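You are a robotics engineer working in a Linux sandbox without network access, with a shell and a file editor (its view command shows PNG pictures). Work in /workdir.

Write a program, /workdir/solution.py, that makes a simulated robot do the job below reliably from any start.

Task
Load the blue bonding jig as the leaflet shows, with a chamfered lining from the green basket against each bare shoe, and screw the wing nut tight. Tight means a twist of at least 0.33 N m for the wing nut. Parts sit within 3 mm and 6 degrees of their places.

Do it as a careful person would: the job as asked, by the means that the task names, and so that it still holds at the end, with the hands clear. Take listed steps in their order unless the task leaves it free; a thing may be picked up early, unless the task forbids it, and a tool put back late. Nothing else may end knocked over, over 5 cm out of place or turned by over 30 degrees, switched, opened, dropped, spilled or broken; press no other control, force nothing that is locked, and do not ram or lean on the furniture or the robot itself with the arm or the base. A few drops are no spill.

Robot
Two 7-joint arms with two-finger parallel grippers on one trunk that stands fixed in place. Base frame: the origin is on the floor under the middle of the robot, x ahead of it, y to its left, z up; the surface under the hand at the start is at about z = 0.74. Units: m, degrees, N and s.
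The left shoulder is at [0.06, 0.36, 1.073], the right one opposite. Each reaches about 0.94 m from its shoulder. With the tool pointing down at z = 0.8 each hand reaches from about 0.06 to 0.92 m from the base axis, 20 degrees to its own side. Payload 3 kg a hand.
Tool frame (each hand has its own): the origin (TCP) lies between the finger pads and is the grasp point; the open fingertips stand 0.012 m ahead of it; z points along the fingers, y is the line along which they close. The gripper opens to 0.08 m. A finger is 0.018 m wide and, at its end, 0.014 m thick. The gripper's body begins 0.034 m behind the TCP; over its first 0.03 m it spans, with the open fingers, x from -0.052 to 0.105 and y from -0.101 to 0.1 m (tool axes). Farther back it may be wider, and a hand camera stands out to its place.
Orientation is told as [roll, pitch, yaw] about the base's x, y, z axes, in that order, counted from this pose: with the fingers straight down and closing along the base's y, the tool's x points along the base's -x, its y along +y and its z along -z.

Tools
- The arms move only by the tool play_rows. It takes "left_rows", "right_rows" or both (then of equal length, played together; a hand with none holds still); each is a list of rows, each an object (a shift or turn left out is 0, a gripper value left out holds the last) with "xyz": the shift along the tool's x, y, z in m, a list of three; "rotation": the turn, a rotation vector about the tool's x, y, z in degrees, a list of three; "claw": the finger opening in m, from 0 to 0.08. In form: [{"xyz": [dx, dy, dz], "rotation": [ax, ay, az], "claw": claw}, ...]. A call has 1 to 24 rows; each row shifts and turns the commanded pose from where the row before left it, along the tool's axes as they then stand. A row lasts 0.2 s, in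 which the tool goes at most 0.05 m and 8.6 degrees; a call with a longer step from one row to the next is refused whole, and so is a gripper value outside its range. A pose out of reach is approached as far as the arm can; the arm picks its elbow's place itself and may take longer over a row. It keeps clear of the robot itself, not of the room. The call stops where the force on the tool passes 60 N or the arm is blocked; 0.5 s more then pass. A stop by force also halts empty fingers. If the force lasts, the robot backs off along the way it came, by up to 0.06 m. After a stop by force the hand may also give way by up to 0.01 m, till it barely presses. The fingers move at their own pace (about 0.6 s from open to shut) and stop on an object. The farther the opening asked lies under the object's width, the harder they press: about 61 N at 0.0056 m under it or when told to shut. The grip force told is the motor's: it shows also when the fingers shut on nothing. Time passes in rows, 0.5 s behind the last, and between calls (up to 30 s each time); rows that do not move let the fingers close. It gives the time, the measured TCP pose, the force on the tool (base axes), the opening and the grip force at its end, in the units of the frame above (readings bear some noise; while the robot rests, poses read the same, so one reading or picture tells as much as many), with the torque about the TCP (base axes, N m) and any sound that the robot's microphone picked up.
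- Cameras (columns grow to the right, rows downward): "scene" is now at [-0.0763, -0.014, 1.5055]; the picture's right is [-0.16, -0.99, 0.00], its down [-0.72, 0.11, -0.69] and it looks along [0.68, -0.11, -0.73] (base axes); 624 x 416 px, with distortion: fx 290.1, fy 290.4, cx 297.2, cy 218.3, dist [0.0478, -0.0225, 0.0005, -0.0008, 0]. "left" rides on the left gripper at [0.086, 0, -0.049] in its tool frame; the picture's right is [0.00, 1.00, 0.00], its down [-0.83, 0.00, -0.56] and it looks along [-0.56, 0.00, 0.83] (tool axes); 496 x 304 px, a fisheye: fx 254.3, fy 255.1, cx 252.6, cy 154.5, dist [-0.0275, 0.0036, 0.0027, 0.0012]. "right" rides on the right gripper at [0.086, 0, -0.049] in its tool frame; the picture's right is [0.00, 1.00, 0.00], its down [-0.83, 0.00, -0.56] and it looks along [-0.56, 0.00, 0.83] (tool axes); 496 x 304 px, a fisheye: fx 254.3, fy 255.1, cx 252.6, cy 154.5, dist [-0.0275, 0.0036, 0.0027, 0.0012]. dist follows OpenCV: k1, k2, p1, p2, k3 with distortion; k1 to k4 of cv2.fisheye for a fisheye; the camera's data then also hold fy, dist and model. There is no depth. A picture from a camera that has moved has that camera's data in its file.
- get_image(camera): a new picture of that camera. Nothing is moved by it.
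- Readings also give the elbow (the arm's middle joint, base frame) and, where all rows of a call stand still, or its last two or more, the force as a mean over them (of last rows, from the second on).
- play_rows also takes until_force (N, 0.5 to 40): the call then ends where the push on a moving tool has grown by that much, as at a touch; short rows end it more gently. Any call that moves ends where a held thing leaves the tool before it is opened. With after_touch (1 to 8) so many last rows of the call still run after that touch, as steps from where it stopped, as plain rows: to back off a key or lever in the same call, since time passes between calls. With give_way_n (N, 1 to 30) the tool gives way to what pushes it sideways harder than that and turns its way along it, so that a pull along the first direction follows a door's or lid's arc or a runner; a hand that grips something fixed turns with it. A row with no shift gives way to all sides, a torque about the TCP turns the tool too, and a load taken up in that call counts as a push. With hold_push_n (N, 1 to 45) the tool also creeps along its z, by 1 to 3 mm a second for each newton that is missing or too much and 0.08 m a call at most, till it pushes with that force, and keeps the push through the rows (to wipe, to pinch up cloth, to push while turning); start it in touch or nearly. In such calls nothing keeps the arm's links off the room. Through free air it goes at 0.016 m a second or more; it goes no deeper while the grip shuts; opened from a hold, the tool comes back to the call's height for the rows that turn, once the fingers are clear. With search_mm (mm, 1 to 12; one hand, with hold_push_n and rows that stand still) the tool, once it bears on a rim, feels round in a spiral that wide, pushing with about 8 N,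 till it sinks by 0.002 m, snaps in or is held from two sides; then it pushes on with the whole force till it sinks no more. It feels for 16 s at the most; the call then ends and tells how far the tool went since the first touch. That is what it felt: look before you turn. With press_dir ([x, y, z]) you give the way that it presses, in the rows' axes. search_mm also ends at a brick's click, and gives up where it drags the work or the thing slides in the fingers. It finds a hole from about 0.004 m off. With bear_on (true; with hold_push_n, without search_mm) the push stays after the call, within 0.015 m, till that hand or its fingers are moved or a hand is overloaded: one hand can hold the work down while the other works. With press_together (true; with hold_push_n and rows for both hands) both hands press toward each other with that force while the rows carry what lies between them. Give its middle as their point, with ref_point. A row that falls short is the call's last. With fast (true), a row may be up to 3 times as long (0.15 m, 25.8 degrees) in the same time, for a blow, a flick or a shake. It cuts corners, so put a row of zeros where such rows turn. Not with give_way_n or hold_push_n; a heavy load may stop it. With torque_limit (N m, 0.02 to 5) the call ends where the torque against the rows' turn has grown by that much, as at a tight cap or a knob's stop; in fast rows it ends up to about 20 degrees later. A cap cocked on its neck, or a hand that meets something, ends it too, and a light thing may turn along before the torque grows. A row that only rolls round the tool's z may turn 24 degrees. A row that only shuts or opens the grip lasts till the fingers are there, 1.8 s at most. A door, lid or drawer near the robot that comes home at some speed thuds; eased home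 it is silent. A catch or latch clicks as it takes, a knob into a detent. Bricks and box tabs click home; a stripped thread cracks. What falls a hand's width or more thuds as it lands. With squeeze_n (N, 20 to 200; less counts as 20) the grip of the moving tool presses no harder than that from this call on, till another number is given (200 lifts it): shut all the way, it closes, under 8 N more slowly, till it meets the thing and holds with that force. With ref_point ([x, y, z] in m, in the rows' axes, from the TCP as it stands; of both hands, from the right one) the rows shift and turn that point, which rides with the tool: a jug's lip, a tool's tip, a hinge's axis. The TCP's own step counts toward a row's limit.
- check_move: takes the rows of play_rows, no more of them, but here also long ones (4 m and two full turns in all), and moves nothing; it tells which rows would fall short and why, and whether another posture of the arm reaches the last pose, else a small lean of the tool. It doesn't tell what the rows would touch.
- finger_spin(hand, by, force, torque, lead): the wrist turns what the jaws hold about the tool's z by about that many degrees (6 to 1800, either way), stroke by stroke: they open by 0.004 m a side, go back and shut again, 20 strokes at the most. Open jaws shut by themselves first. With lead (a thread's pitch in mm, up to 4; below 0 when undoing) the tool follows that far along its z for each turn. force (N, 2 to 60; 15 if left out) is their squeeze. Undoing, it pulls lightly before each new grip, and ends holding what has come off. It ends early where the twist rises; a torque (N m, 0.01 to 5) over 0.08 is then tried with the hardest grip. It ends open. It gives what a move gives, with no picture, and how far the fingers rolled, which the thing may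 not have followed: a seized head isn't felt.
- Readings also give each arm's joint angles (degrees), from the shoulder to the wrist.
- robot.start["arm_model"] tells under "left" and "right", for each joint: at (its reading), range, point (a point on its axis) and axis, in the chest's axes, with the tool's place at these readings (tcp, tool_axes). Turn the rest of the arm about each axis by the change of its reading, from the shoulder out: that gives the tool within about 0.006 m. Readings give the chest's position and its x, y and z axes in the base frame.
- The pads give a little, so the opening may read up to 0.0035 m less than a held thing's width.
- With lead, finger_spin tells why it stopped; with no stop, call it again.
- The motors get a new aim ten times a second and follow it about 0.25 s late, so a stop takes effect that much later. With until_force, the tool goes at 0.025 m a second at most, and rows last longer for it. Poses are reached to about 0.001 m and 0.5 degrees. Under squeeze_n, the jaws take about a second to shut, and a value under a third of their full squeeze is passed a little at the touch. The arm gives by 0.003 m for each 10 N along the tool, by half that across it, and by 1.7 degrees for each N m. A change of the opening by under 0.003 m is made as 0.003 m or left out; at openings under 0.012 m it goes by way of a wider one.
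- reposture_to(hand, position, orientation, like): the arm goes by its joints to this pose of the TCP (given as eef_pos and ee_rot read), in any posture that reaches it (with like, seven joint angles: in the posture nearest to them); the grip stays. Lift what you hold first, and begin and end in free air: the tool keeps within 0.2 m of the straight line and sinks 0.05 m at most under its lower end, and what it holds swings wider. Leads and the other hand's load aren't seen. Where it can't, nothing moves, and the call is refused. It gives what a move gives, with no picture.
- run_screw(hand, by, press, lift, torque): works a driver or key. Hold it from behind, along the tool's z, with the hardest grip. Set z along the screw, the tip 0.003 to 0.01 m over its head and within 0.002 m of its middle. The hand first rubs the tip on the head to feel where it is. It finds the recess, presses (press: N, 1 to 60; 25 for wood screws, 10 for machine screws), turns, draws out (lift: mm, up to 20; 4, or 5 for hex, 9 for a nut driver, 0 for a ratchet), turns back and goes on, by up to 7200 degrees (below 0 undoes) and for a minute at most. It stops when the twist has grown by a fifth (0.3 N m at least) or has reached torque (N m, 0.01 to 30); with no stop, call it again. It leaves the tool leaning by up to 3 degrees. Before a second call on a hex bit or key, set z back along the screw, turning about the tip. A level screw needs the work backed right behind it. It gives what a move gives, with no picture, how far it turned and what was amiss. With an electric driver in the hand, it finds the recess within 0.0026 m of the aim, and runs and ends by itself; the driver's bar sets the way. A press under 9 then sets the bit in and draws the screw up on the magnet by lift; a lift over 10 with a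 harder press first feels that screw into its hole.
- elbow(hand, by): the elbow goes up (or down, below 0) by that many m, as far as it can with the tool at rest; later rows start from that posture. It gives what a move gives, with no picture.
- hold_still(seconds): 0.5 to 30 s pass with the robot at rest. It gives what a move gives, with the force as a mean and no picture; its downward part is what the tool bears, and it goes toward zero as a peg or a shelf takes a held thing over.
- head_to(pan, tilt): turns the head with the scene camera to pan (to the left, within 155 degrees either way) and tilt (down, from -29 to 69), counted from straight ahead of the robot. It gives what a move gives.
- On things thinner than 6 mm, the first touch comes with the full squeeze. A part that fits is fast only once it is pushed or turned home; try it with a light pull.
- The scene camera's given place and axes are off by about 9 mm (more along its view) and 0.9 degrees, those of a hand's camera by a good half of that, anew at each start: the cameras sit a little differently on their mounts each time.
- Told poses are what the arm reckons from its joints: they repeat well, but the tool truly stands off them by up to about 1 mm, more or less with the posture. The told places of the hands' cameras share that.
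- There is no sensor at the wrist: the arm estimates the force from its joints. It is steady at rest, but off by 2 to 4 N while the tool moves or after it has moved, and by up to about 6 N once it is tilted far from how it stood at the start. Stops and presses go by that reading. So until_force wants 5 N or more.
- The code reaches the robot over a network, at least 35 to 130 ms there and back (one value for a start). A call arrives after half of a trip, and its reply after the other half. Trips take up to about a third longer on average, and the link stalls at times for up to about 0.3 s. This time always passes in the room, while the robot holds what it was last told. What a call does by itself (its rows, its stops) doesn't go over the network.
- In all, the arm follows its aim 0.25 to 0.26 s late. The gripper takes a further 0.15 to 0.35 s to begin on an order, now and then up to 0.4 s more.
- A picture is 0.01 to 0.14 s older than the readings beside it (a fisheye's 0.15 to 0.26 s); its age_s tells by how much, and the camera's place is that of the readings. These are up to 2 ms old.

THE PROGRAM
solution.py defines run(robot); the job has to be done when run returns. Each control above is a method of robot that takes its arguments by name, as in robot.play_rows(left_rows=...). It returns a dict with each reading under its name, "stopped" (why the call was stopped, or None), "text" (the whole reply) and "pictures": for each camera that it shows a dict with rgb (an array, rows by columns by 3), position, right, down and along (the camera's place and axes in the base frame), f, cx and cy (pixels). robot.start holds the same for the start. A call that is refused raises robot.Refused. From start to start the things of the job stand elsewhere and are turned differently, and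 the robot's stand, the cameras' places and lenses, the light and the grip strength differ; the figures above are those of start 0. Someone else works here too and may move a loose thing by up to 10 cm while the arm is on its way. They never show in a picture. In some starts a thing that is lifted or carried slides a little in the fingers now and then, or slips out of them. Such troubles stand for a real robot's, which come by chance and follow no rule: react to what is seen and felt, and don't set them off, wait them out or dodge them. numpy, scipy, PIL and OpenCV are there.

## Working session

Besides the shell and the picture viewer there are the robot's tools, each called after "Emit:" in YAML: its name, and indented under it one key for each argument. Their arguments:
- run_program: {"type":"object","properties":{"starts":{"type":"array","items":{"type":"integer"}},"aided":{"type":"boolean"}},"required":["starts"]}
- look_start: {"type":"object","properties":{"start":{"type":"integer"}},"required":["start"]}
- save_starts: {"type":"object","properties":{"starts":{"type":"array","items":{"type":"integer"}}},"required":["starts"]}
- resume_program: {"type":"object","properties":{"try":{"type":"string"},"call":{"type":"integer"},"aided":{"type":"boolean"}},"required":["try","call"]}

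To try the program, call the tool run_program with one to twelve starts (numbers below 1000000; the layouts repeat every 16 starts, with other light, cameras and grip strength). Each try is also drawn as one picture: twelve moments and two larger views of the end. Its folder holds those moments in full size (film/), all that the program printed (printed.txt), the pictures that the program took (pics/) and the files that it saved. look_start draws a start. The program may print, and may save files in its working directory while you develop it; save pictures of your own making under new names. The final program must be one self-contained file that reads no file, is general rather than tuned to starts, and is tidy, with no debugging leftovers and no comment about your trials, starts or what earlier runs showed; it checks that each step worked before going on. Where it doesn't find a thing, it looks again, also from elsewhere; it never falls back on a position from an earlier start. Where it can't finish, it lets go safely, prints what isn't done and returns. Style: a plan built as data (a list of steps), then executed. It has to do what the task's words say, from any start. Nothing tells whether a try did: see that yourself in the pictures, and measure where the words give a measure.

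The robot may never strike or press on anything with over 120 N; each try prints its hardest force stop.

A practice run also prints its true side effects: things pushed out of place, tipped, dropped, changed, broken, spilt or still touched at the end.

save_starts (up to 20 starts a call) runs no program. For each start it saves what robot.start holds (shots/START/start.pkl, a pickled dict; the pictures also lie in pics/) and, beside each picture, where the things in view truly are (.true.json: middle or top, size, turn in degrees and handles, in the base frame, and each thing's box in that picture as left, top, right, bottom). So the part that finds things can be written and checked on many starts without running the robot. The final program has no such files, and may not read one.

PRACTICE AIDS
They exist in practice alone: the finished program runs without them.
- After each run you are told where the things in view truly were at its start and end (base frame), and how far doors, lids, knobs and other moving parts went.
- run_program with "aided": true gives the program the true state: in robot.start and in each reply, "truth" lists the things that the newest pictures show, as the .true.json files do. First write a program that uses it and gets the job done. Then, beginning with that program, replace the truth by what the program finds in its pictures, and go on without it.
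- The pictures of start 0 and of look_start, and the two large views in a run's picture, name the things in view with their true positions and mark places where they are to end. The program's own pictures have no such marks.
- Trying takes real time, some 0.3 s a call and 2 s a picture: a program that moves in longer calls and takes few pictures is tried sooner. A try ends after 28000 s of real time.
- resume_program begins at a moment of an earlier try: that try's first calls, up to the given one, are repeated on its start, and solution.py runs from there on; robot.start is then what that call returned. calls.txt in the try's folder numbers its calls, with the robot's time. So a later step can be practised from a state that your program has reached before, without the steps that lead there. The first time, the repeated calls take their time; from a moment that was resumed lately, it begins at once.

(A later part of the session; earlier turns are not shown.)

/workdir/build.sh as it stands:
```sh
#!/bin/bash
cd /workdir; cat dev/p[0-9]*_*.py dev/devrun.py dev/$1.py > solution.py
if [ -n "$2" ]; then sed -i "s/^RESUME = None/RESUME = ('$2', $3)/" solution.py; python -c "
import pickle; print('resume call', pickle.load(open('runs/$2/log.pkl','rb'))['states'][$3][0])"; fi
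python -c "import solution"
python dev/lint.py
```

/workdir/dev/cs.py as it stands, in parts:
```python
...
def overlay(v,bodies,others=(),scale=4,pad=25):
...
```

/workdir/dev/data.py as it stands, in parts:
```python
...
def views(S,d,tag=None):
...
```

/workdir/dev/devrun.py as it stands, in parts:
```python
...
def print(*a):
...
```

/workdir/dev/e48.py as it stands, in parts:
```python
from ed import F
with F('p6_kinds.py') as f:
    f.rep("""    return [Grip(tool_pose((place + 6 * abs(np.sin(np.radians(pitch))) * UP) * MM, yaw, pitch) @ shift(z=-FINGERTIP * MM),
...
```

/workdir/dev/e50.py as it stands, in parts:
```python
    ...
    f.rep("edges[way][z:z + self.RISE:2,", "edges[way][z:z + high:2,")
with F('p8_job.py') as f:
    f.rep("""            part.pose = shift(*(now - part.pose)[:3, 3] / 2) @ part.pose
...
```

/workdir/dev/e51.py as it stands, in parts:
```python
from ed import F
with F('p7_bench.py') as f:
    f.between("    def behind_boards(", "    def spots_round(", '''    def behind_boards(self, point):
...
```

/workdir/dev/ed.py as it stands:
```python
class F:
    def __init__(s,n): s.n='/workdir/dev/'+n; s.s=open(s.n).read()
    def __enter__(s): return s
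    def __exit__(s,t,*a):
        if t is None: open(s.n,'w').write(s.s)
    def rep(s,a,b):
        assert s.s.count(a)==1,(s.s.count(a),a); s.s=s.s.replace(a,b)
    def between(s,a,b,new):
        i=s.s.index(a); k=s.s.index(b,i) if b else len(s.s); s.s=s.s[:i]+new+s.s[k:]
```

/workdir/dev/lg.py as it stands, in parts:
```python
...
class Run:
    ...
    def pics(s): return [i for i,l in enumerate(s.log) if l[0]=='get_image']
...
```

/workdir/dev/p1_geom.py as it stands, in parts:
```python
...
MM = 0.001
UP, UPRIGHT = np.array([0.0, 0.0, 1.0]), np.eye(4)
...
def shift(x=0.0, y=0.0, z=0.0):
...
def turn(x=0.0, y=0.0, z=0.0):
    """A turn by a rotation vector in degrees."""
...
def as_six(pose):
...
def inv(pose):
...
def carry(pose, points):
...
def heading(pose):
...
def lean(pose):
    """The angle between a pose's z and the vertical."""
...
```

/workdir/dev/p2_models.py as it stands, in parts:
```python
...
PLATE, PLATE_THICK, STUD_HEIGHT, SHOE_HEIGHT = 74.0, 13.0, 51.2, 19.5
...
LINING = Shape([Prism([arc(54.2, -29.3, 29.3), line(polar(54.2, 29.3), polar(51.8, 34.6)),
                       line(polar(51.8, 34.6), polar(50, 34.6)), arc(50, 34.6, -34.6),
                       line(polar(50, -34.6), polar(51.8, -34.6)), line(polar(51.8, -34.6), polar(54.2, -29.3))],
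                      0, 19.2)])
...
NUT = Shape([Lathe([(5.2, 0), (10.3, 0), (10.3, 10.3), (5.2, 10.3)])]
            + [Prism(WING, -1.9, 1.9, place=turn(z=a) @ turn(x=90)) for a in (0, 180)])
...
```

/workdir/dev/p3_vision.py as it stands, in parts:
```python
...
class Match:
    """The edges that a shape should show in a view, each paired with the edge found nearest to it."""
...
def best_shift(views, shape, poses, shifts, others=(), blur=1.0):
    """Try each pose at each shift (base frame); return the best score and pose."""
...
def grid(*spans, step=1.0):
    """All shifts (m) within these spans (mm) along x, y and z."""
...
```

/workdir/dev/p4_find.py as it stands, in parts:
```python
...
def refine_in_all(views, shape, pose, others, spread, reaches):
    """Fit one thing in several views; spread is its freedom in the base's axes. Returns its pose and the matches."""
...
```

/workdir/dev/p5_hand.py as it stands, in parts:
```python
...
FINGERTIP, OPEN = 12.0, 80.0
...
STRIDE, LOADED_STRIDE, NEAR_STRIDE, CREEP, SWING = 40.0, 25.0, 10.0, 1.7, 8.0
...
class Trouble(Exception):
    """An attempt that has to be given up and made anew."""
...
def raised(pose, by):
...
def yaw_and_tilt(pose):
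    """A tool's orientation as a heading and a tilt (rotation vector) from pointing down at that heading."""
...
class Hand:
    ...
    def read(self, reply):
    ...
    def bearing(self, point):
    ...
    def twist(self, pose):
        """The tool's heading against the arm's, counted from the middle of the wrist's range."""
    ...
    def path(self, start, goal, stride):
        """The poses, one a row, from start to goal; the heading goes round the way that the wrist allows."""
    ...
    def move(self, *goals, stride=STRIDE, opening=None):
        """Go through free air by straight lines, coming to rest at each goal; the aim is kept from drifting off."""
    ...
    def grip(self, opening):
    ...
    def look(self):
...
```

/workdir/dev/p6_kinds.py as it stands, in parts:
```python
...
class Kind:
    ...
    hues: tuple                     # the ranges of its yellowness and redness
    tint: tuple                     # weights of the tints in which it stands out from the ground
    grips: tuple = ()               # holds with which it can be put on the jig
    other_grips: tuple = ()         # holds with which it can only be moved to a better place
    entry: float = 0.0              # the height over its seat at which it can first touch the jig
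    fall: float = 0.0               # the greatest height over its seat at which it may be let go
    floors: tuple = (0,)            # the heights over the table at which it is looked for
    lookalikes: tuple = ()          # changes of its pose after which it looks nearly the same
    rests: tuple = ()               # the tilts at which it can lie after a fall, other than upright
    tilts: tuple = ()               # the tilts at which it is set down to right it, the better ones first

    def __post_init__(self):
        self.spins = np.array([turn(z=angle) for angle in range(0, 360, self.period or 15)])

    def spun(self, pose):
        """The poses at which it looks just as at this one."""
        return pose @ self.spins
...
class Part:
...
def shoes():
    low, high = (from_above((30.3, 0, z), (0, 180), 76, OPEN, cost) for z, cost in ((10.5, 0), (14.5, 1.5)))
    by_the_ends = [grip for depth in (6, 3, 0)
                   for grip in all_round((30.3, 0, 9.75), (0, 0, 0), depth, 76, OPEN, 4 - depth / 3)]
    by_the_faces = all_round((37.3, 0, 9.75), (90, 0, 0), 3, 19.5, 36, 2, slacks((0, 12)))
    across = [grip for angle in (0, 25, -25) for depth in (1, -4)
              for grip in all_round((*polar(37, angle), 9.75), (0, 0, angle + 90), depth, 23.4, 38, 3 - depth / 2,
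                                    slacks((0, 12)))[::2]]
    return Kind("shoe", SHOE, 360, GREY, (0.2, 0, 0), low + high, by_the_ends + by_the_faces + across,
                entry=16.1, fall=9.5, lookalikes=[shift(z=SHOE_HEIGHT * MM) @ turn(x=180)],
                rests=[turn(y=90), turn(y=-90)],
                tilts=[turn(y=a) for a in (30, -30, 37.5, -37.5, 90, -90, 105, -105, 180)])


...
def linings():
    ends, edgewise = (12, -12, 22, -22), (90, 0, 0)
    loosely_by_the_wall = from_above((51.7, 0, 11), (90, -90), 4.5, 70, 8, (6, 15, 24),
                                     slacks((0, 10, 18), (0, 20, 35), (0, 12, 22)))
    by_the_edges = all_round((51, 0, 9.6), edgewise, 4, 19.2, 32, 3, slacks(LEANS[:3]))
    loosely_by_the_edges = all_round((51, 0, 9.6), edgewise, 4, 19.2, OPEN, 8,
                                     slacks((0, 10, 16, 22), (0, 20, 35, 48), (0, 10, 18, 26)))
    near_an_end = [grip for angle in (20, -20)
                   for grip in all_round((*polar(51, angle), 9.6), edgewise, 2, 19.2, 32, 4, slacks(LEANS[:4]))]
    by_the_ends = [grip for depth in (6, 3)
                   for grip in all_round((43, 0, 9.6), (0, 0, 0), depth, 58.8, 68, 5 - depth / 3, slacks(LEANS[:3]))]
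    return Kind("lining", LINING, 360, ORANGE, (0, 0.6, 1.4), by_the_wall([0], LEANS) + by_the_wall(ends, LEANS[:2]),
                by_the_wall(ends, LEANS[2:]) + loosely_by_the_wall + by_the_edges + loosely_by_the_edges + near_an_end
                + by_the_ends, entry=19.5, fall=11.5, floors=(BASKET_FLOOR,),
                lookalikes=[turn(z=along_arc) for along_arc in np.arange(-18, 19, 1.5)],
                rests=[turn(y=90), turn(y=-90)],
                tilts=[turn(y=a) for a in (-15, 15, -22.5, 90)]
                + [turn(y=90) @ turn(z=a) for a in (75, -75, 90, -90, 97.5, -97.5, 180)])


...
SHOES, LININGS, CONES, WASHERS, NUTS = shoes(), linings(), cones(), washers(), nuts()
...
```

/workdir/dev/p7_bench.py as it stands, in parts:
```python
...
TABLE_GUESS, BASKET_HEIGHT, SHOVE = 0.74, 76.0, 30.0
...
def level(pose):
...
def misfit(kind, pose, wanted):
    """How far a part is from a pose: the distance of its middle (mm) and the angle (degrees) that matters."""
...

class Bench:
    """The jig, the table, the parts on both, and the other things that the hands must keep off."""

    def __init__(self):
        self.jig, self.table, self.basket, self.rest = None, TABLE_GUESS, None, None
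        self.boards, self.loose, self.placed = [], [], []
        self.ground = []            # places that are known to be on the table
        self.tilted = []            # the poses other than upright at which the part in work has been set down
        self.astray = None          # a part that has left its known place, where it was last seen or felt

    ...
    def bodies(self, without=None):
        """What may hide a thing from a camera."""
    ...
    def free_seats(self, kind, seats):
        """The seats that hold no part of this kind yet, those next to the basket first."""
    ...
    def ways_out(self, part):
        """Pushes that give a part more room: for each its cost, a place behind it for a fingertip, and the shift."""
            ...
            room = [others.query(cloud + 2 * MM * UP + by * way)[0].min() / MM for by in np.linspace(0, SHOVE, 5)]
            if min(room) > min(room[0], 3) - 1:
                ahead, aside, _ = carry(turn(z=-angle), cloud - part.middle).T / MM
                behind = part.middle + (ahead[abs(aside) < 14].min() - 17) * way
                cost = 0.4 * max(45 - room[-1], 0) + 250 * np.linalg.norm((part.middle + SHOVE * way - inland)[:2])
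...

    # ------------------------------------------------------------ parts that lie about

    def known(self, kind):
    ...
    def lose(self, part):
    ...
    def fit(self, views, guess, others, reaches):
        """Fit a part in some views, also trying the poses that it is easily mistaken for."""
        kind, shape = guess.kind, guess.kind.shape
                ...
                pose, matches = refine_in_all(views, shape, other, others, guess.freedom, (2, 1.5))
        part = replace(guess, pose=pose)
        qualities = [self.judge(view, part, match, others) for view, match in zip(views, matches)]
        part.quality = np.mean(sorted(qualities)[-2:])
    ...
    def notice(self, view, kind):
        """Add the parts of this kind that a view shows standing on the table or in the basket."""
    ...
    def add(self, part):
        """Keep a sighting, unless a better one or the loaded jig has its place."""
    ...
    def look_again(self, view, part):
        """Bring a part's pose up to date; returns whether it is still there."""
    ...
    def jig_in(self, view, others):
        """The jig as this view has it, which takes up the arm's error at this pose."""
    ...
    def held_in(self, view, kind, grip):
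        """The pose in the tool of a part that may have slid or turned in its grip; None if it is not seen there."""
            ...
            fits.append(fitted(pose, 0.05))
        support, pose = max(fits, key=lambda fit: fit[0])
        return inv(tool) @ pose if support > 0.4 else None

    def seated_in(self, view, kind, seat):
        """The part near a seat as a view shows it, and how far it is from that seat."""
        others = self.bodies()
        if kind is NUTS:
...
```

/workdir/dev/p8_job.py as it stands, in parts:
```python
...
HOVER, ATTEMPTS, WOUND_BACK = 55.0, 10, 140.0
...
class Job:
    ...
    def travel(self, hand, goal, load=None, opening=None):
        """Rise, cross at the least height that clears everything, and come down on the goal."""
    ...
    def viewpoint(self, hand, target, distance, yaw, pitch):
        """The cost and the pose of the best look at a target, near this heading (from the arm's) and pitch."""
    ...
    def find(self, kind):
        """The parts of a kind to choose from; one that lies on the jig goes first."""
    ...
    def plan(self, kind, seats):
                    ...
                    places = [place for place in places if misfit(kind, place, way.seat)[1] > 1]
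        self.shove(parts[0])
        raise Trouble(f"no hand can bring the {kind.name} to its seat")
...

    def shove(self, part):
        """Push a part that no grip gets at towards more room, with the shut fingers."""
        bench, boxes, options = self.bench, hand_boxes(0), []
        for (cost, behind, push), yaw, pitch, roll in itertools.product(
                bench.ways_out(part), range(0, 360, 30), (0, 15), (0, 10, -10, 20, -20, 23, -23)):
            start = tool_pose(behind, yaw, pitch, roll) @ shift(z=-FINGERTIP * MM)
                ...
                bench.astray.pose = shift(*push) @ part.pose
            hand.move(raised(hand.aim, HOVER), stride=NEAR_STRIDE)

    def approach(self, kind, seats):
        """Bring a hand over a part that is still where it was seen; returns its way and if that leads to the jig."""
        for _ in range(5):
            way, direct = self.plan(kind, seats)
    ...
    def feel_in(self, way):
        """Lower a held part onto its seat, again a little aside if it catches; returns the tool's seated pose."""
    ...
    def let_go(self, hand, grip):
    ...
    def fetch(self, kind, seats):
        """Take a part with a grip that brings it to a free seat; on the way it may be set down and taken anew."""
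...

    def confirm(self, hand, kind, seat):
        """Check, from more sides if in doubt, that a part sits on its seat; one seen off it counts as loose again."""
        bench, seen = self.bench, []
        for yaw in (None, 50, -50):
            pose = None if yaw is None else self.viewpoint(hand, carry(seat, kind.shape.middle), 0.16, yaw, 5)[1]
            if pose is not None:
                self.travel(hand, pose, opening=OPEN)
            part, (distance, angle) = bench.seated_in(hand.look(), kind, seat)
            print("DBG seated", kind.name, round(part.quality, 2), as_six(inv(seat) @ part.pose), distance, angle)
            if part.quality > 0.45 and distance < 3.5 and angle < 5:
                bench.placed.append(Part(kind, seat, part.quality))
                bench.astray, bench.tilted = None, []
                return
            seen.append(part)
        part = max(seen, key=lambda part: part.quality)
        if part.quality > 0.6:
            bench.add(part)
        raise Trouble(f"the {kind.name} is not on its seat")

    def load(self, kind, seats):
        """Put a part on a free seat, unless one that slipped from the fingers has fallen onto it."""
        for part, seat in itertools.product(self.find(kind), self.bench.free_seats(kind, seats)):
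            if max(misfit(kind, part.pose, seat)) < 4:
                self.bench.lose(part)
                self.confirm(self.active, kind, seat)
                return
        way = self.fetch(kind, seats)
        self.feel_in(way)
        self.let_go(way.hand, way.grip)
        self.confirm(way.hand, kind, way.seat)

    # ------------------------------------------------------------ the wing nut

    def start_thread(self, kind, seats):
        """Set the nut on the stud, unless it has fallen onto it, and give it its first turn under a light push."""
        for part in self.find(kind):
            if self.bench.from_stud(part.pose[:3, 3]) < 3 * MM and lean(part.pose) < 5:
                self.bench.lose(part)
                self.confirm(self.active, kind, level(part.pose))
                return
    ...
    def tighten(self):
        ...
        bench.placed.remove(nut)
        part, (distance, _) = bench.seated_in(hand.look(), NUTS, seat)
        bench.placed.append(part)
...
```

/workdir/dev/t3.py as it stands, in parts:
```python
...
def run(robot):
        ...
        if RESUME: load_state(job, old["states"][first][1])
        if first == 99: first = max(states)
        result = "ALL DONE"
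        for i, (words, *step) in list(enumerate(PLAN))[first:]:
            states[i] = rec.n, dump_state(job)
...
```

```bash
cd /workdir/dev && cat > e52.py <<'EOF'
from ed import F
with F('p6_kinds.py') as f:
    f.rep("lookalikes=[turn(z=along_arc) for along_arc in np.arange(-18, 19, 1.5)],", "lookalikes=[turn(z=along_arc) for along_arc in range(-18, 19) if abs(along_arc) > 1],")
with F('p7_bench.py') as f:
    f.rep('''class Bench:
''', '''def likeliest(views, part, others, freedom):
    """Of a part's fitted pose and those that it is easily mistaken for, the one that the views bear out best."""
    def support(pose):
        return np.mean([Match(v, v.pose, part.kind.shape, pose, [*others, *v.fingers], 2.0).support() for v in views])

    poses = [(support(part.pose), part.pose)]
    if poses[0][0] > 0.4:
        for rival in sorted((part.pose @ change for change in part.kind.lookalikes), key=support)[-3:]:
            rival = refine_in_all(views, part.kind.shape, rival, others, freedom, (2, 1.5))[0]
            poses.append((support(rival) - 0.02, rival))
    return max(poses, key=lambda pose: pose[0])


class Bench:
''')
    f.between('''        """Fit a part in some views, also trying''', '''        part = replace(guess, pose=pose)
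''', '''        """Fit a part in some views and judge it."""
        pose, matches = refine_in_all(views, *guess.body, others, guess.freedom, reaches)
        if guess.kind.lookalikes:
            pose = likeliest(views, replace(guess, pose=pose), others, guess.freedom)[1]
            matches = refine_in_all(views, guess.kind.shape, pose, others, guess.freedom, ())[1]
''')
    f.rep("""        support, pose = max(fits, key=lambda fit: fit[0])
        return inv(tool) @ pose if support > 0.4 else None
""", """        support, pose = max(fits, key=lambda fit: fit[0])
        if kind is LININGS:
            fits = [likeliest([view], Part(kind, start), others, np.ones(6)) for start in (fits[0][1], pose)]
            support, pose = max([(support + 0.05, pose), *fits], key=lambda fit: fit[0])
        return inv(tool) @ pose if support > 0.4 else None
""")
    f.between("    def seated_in(", None, '''    def seated_in(self, views, kind, seat):
        """The part near a seat as some views show it, and how far it is from that seat; the last view is a new one."""
        others, view = self.bodies(), views[-1]
        if kind is NUTS:
            poses = [seat @ turn(z=angle) for angle in range(0, 180, 4)]
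            turned = best_shift([view], NUT, poses, grid(2, 2, 2), others, blur=1.5)[1]
            seat = seat @ turn(z=heading(inv(seat) @ turned))
        view.pose = self.jig @ inv(level(self.jig_in(view, [(kind.shape, seat)]))) @ view.pose
        perches = [[seat]] + [[seat @ perch] for perch in kind.perches]
        fits, freedom = [], [1.5, 1.5, 1.5, 2, 2, 2 if kind.period else 0.01]
        for start in (seat, *(best_shift(views, kind.shape, p, grid(4, 4, 6) + 5 * MM * UP, others)[1] for p in perches)):
            pose, matches = refine_in_all(views, kind.shape, start, others, freedom, (4, 3, 2, 1.5))
            fits.append(Part(kind, pose, np.mean([match.support() for match in matches]), tumbled=True))
        part = max(fits, key=lambda fit: fit.quality + 0.03 * (fit is fits[0]))
        return part, misfit(kind, part.pose, seat)
''')
    f.rep("""        perches = [[seat]] + [[seat @ perch] for perch in kind.perches]
""", """        perched = [best_shift(views, kind.shape, [seat @ perch], grid(4, 4, 6) + 5 * MM * UP, others)[1]
                   for perch in (UPRIGHT, *kind.perches)]
""")
    f.rep("""(seat, *(best_shift(views, kind.shape, p, grid(4, 4, 6) + 5 * MM * UP, others)[1] for p in perches)):""", "(seat, *perched):")
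with F('p6_kinds.py') as f:
    f.rep("""    rests: tuple = ()  """, """    perches: tuple = ()             # the turns with which it can be caught over its seat
    rests: tuple = ()  """)
    f.rep("""                rests=[turn(y=90), turn(y=-90)],
                tilts=[turn(y=a) for a in (-15,""", """                perches=[turn(z=side * along_arc) @ turn(x=side * slope) for side in (1, -1)
                         for along_arc, slope in ((3, 4.5), (5, 7.5), (9, 7.5))],
                rests=[turn(y=90), turn(y=-90)],
                tilts=[turn(y=a) for a in (-15,""")
EOF
python e52.py; cat > c55.py <<'E'
exec(open('cs.py').read())
import re
for d in sorted(glob.glob('/workdir/runs/0[2-9]*')):
    if not os.path.exists(d+'/log.pkl') or d[14:17] not in sys.argv[1]: continue
    t=open(d+'/dbg.txt').read(); r=None
    for m in re.finditer(r'== step (\d+) stand(.*?)(?=== step)',t,re.S):
        ids=[int(x) for x in re.findall(r'\[(\d+)\] picture\n(?:   \[.*\n)*DBG seated lining',m[2])]
        if len(ids)<2: continue
        r=r or Run(d[14:]); s=int(m[1]); b=r.job(s+1).bench; seat=b.placed.pop().pose; views=[]
        for i in ids:
            views.append(r.view(i,s+1)); t0=time.time(); p,(di,an)=b.seated_in(views,LININGS,seat)
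            o=inv(seat)@p.pose
            print(d[14:],i,round(p.quality,2),(carry(o,LINING.middle)-LINING.middle)/MM,as_six(o)[3:],round(di,1),round(an,1),round(time.time()-t0,1))
E
python c55.py "028 030 039 043 046"; cat > c54.py <<'E'
exec(open('cs.py').read())
r=Run('046_start69'); b=r.job(6).bench; seat=r.job(7).bench.placed[-1].pose
g=[g for g in LININGS.grips if np.allclose(as_six(g.pose@shift(z=0.012))[:3],[47.94,-19.37,11.63],atol=.02) and g.opening==22]
v=r.view(109,7)
g=min(g,key=lambda g: sum(misfit(LININGS,v.tool@inv(g.pose),raised(seat,28))))
h=b.held_in(v,LININGS,g); print(as_six(g.pose@h))
b.notice(r.view(95,7),LININGS); v=r.view(98,7)
p=min(b.known(LININGS),key=lambda p: np.linalg.norm(p.middle-v.tool[:3,3])); o=p.pose; b.look_again(v,p); print(as_six(inv(o)@p.pose),p.quality)
E
python c54.py
```

```text
028_start38 559 0.89 [-1.85 -2.74  3.13] [-3.04  1.   -2.21] 4.6 3.9 1.3
028_start38 561 0.92 [-2.03 -0.7  -0.08] [ 0.33  0.7  -2.08] 2.1 2.2 1.9
039_start49 181 0.87 [-1.    3.05  5.46] [ 1.87 -0.23  0.67] 6.3 2.0 1.2
039_start49 183 0.93 [-1.14  0.23  0.77] [0.27 0.81 0.59] 1.4 1.0 1.8
039_start51 168 0.94 [-1.56  1.45  3.33] [1.31 0.84 0.64] 4.0 1.7 1.3
039_start51 170 0.93 [-1.57  1.88  3.99] [1.82 1.14 0.61] 4.7 2.2 1.9
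043_start64 196 0.84 [-1.8  -2.86  6.21] [-1.6   0.05 -1.3 ] 7.1 2.1 1.3
043_start64 198 0.82 [-1.14 -0.99  2.81] [-0.97 -1.15 -1.06] 3.2 1.8 1.9
046_start69 117 0.9 [ 0.33 -4.02  4.95] [-8.02 -0.58 -5.23] 6.4 9.6 1.2
046_start69 119 0.92 [ 0.11 -3.88  3.96] [-7.26 -0.11 -4.9 ] 5.5 8.7 1.7
046_start74 175 0.83 [-0.63  2.5   5.81] [ 1.44 -1.59  0.95] 6.4 2.3 1.2
046_start74 177 0.86 [-0.65 -1.01  0.63] [-0.06 -2.09  0.5 ] 1.4 2.1 1.8
[-0.11 -0.52 -0.64  0.48 -0.28 -3.8 ]
[ 0.68 -0.31 -0.13  0.    0.   -0.21] 2.021119983162839
```

```bash
cd /workdir/dev && cat > c56.py <<'E'
exec(open('cs.py').read())
rows=[]
for n,ids in (('039_start51',(168,170)),('043_start64',(196,198))):
    r=Run(n); s=min(k for k in r.states if r.states[k][0]>=ids[1]); b=r.job(s).bench; seat=b.placed.pop().pose; views=[]
    for i in ids: views.append(r.view(i,s)); p,_=b.seated_in(views,LININGS,seat)
    print(s,[ (carry(inv(seat),v.pose[:3,3])-LINING.middle)/MM for v in views])
    last=r.view(r.pics()[-1],s)
    rows.append(np.hstack([overlay(v,[p.body,(LINING,seat)],b.bodies()) for v in views+[last]]))
cv2.imwrite('/workdir/v/a.png',np.vstack(rows))
E
python c56.py
```

```text
8 [array([  4.12,  83.84, 143.22]), array([ -1.61,  78.24, 140.16])]
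9 [array([ -0.08, -78.1 , 147.31]), array([ -0.11, -78.26, 138.66])]
```

View /workdir/v/a.png

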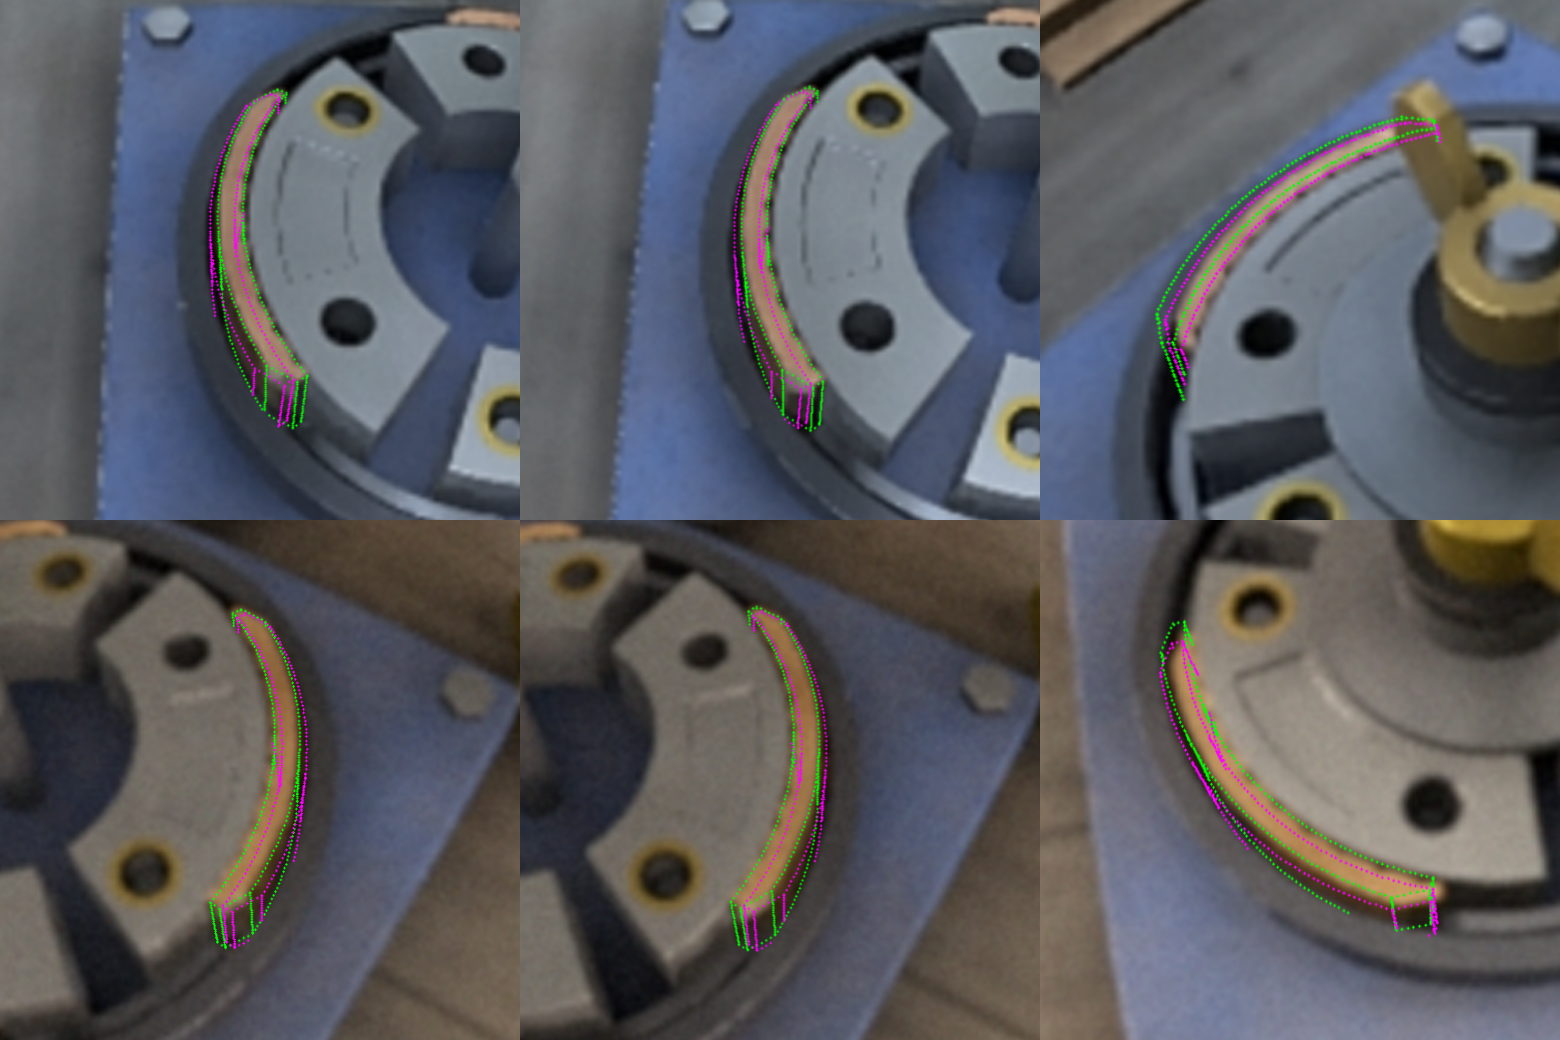

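```bash
cd /workdir/dev && cat > e53.py <<'EOF'
from ed import F
with F('p8_job.py') as f:
    f.between("    def confirm(", "    # ------------------------------------------------------------ the wing nut", '''    def confirm(self, hand, kind, seat):
        """Check, from more sides if in doubt, that a part sits on its seat; one seen off it counts as loose again."""
        bench, target, views = self.bench, carry(seat, kind.shape.middle), []
        facing, side = yaw_and_tilt(hand.aim)[0] - hand.bearing(target), -np.copysign(80, hand.twist(hand.aim))
        for turned in (0, side, -side):
            if turned:
                pose = self.viewpoint(hand, target, 0.16, facing + turned, 5)[1]
                if pose is None:
                    continue
                self.travel(hand, pose, opening=OPEN)
            views.append(hand.look())
            part, (distance, angle) = bench.seated_in(views, kind, seat)
            print("DBG seated", kind.name, round(part.quality, 2), as_six(inv(seat) @ part.pose), distance, angle)
            seated = part.quality > 0.45 and distance < 3.5 and angle < 4.2
            if seated and (turned or not kind.perches):
                break
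        if not seated:
            if part.quality > 0.6:
                bench.add(part)
            raise Trouble(f"the {kind.name} is not on its seat")
        bench.placed.append(Part(kind, seat, part.quality))
        bench.astray, bench.tilted = None, []

    def load(self, kind, seats):
        """Put a part on a free seat; one that has fallen onto it stays, and one caught on a rib is pushed home."""
        for part, seat in itertools.product(self.find(kind), self.bench.free_seats(kind, seats)):
            off = max(misfit(kind, part.pose, seat))
            if off < 3.5:
                self.bench.lose(part)
            if off < 3.5 or (kind.perches and off < 14 and 3 < lean(part.pose) < 10
                             and self.shove(part, self.bench.ways_home(part))):
                self.confirm(self.active, kind, seat)
                return
        way = self.fetch(kind, seats)
        self.feel_in(way)
        self.let_go(way.hand, way.grip)
        self.confirm(way.hand, kind, way.seat)

''')
    f.rep("bench.seated_in(hand.look(), NUTS, seat)", "bench.seated_in([hand.look()], NUTS, seat)")
    f.rep("self.shove(parts[0])", "self.shove(parts[0], self.bench.ways_out(parts[0]))")
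    f.rep('''    def shove(self, part):
        """Push a part that no grip gets at towards more room, with the shut fingers."""''', '''    def shove(self, part, pushes):
        """Give a part the easiest of the pushes, with the shut fingers; returns whether a hand could."""''')
    f.rep("                bench.ways_out(part), range(0, 360, 30)", "                pushes, range(0, 360, 30)")
    f.rep("""            hand.move(raised(hand.aim, HOVER), stride=NEAR_STRIDE)

    def approach""", """            hand.move(raised(hand.aim, HOVER), stride=NEAR_STRIDE)
            hand.grip(OPEN)
        return option is not None

    def approach""")
with F('p7_bench.py') as f:
    f.rep('''    # ------------------------------------------------------------ parts that lie about
''', '''    def ways_home(self, lining):
        """The push, just over the shoes, that brings the raised end of a lining down from a rib."""
        side = np.sign(lining.pose[2, 1])
        end = level(lining.pose) @ turn(z=34.6 * side) @ shift(x=52 * MM)
        way = -side * end[:3, 1] * MM
        return [(0.0, (*(end[:3, 3] - 18 * way)[:2], self.jig[2, 3] + (SHOE_HEIGHT + 2) * MM), SHOVE * way)]

    # ------------------------------------------------------------ parts that lie about
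''')
EOF
python e53.py; python - <<'E'
s=open('t3.py').read()
s=s.replace('''        if first == 99:''','''        plain, offs = job.line_up, {4: 3.3, 5: -5, 6: 8}
        def line_up(way, aside):
            a = offs.pop(len(job.bench.placed), 0); seat = way.seat; way.seat = seat @ turn(z=a)
            g = plain(way, aside); way.seat = seat; return g
        job.line_up = line_up
        if first == 99:''').replace("[first:]:","[first:9]:")
open('t11.py','w').write(s)
E
cd ..; ./build.sh t11 046_start69 6
```

```text
resume call 93
unused {'WING'}
```

Emit:
resume_program:
  try: "046_start69"
  call: 93

```text
start 69: the program ran to its end; ended at 361 s after 100 calls; force stops 0; side effects: none; picture: runs/047_start69/film.png
truly, at the start (base frame, m): clamp ring middle [0.711, -0.201, 0.752], turned 86.0 degrees; spreader cone middle [0.575, -0.163, 0.758], turned -96.0 degrees; chamfered lining middle [0.506, 0.184, 0.758], turned -4.0 degrees; bare clutch shoe middle [0.45, -0.087, 0.755], turned 121.0 degrees; chamfered lining middle [0.561, 0.196, 0.758], turned 3.0 degrees; bare clutch shoe middle [0.45, -0.169, 0.755], turned -60.0 degrees; chamfered lining middle [0.616, 0.188, 0.758], turned 10.0 degrees; bare clutch shoe middle [0.476, -0.27, 0.755], turned 147.0 degrees; thick washer middle [0.422, -0.005, 0.759], turned 111.0 degrees; wing nut middle [0.667, 0.021, 0.756], turned -47.0 degrees; red-taped bundle middle [0.601, -0.333, 0.755], turned 85.0 degrees; green basket middle [0.563, 0.191, 0.783], turned 2.0 degrees; blue-taped bundle middle [0.727, -0.371, 0.755], turned -93.0 degrees; washer rest middle [0.422, -0.005, 0.751], turned -69.0 degrees; brown mailer left inner wall middle [0.571, -0.437, 0.746], turned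 to 0.0 degrees (shut 90.0, open 0.0); brown mailer left wall top middle [0.574, -0.468, 0.746], turned to 0.0 degrees (shut 90.0, open 0.0)
truly, at the end (base frame, m): clamp ring middle [0.573, 0.018, 0.766], turned 104.0 degrees; spreader cone middle [0.575, -0.163, 0.758], turned -96.0 degrees; chamfered lining middle [0.527, 0.013, 0.769], turned -174.0 degrees; bare clutch shoe middle [0.587, 0.049, 0.769], turned 66.0 degrees; chamfered lining middle [0.593, 0.062, 0.769], turned 66.0 degrees; bare clutch shoe middle [0.592, -0.007, 0.769], turned -53.0 degrees; chamfered lining middle [0.601, -0.02, 0.769], turned -54.0 degrees; bare clutch shoe middle [0.541, 0.015, 0.769], turned -174.0 degrees; thick washer middle [0.422, -0.005, 0.759], turned 111.0 degrees; wing nut middle [0.667, 0.021, 0.756], turned -47.0 degrees; brown mailer front wall middle [0.505, -0.632, 0.746], turned to 0.0 degrees (shut 90.0, open 0.0); brown mailer right front ear middle [0.519, -0.751, 0.746], turned to -0.0 degrees (shut 90.0, open 0.0); brown mailer left front ear middle [0.493, -0.514, 0.746], turned to -0.0 degrees (shut 90.0, open 0.0); brown mailer middle [0.591, -0.623, 0.746], turned -84.0 degrees
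truly, parts that move: brown mailer left inner wall turns from 90 (shut) to 0 (open) degrees: 0 at the start, 0 to 0 on the way, 0 at the end; brown mailer left wall top turns from 90 (shut) to 0 (open) degrees: 0 at the start, 0 to 0 on the way, 0 at the end; brown mailer front wall turns from 90 (shut) to 0 (open) degrees: 0 at the start, 0 to 0 on the way, 0 at the end; brown mailer right front ear turns from 90 (shut) to 0 (open) degrees: -0 at the start, -0 to -0 on the way, -0 at the end; brown mailer left front ear turns from 90 (shut) to 0 (open) degrees: -0 at the start, -0 to -0 on the way, -0 at the end; brown mailer left outer wall turns from 90 (shut) to 0 (open) degrees: 0 at the start, 0 to 0 on the way, 0 at the end; brown mailer left back ear turns from 90 (shut) to 0 (open) degrees: 0 at the start, 0 to 0 on the way, 0 at the end
Trouble: the lining is not on its seat.
Trouble: the lining is not on its seat.
ALL DONE
```

```bash
cd /workdir && grep -v "picture\|survey\|held\|again\|grasp" runs/047_start69/dbg.txt | cut -c1-140 | head -60
```

```text
== step 6 stand the first lining between a shoe and the ring call 93 cpu 1
DBG choose right [ 47.94 -19.37  11.63] 22 lean 0 0 6 6
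DBG close 0.96 371 [-0.14 -0.1  -0.22  0.    0.    0.16]
DBG width 3.9
DBG line up [ 0.36  0.62 -0.87  0.09 -0.05 -0.43] [-2.68 -0.49 -0.27 -0.3   0.22  2.39]
DBG lowered 11.8 11.841679407626703 [ 2.  -1.7 -0.4]
DBG seated lining 0.89 [-0.29 -0.83 -0.52 -0.06 -0.54  0.27] 0.7117694509022774 0.6096376713626087
DBG seated lining 0.89 [-0.54 -0.66  1.   -0.2   0.54  0.15] 0.867084987637707 0.598752460602014
== step 7 stand the second lining between a shoe and the ring call 119 cpu 12
DBG choose right [51.7   0.   11.63] 22 lean 0 0 15 6
DBG close 0.95 366 [ 0.17  0.39 -0.03  0.    0.   -0.07]
DBG width 4.0
DBG line up [-0.52  0.06  0.22 -0.04  0.1  -0.1 ] [ 3.26 -0.49  0.19  1.4   2.54 -5.31]
DBG line up [-0.45  1.02  0.44 -0.02  0.19  0.05] [ 0.96 -0.06  0.07  0.01 -0.57  0.28]
DBG lowered 9.64375 9.788745385606479 [ 0.  -1.8  0.2]
DBG seated lining 0.83 [ 1.06  1.62  6.45 -5.34  0.52 -4.13] 6.292745039882303 6.781736216794021
DBG seated lining 0.9 [ 0.02 -0.24  6.73 -7.79  3.22 -4.02] 4.87582796925149 9.43394451500952
DBG seated lining 0.88 [ 0.05 -0.31  6.82 -7.09  4.04 -3.76] 4.374767423411811 9.088614477626658
Trouble: the lining is not on its seat.
DBG shove right [-16.07 -25.33   0.  ] [ 538.95   61.77  792.23 -127.28  127.28    0.  ] (89.99999999999999, array([ 0., -0.,  0.]))
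DBG seated lining 0.92 [-1.35  1.29  0.84  0.35  0.46 -0.35] 1.655483853951973 0.6712717959075081
DBG seated lining 0.92 [-1.13  1.38  1.31  0.4   0.25 -0.28] 1.8877079241802004 0.5441157446811766
== step 8 stand the third lining between a shoe and the ring call 155 cpu 29
DBG choose right [51.7   0.   11.63] 22 lean 0 0 15 6
DBG close 0.88 343 [-0.1   0.39 -0.06 -0.   -0.   -0.34]
DBG width 4.0
DBG line up [ 0.32 -0.28 -1.58  0.01  0.12 -0.05] [7.11 0.49 0.64 0.13 0.62 8.87]
DBG line up [ 0.54 -0.25  0.02 -0.03  0.12 -0.07] [-0.31  0.27 -0.03  0.5  -0.73 -0.14]
DBG lowered 10.3625 10.533567235301744 [ 0.6 -2.4 -1.1]
DBG seated lining 0.82 [2.09 2.78 2.37 8.41 0.29 5.66] 6.822123131992029 10.140862399599294
DBG seated lining 0.84 [1.51 0.98 6.11 7.31 2.52 5.99] 6.687977136581497 9.873607407742082
DBG seated lining 0.89 [0.97 1.25 6.87 7.98 3.82 6.  ] 6.609099984352145 10.828276792061827
Trouble: the lining is not on its seat.
DBG shove right [ -6.71 -29.24  -0.  ] [ 629.59   24.27  792.23 -127.28  127.28    0.  ] (89.99999999999999, array([ 0., -0.,  0.]))
DBG seated lining 0.98 [-0.55 -0.41  0.41 -0.22 -0.18 -0.34] 1.038637381292942 0.44463062364101413
DBG seated lining 0.96 [-0.5  -0.22  0.67  0.01 -0.07 -0.53] 1.108461019891977 0.5301339485240784
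ALL DONE
```

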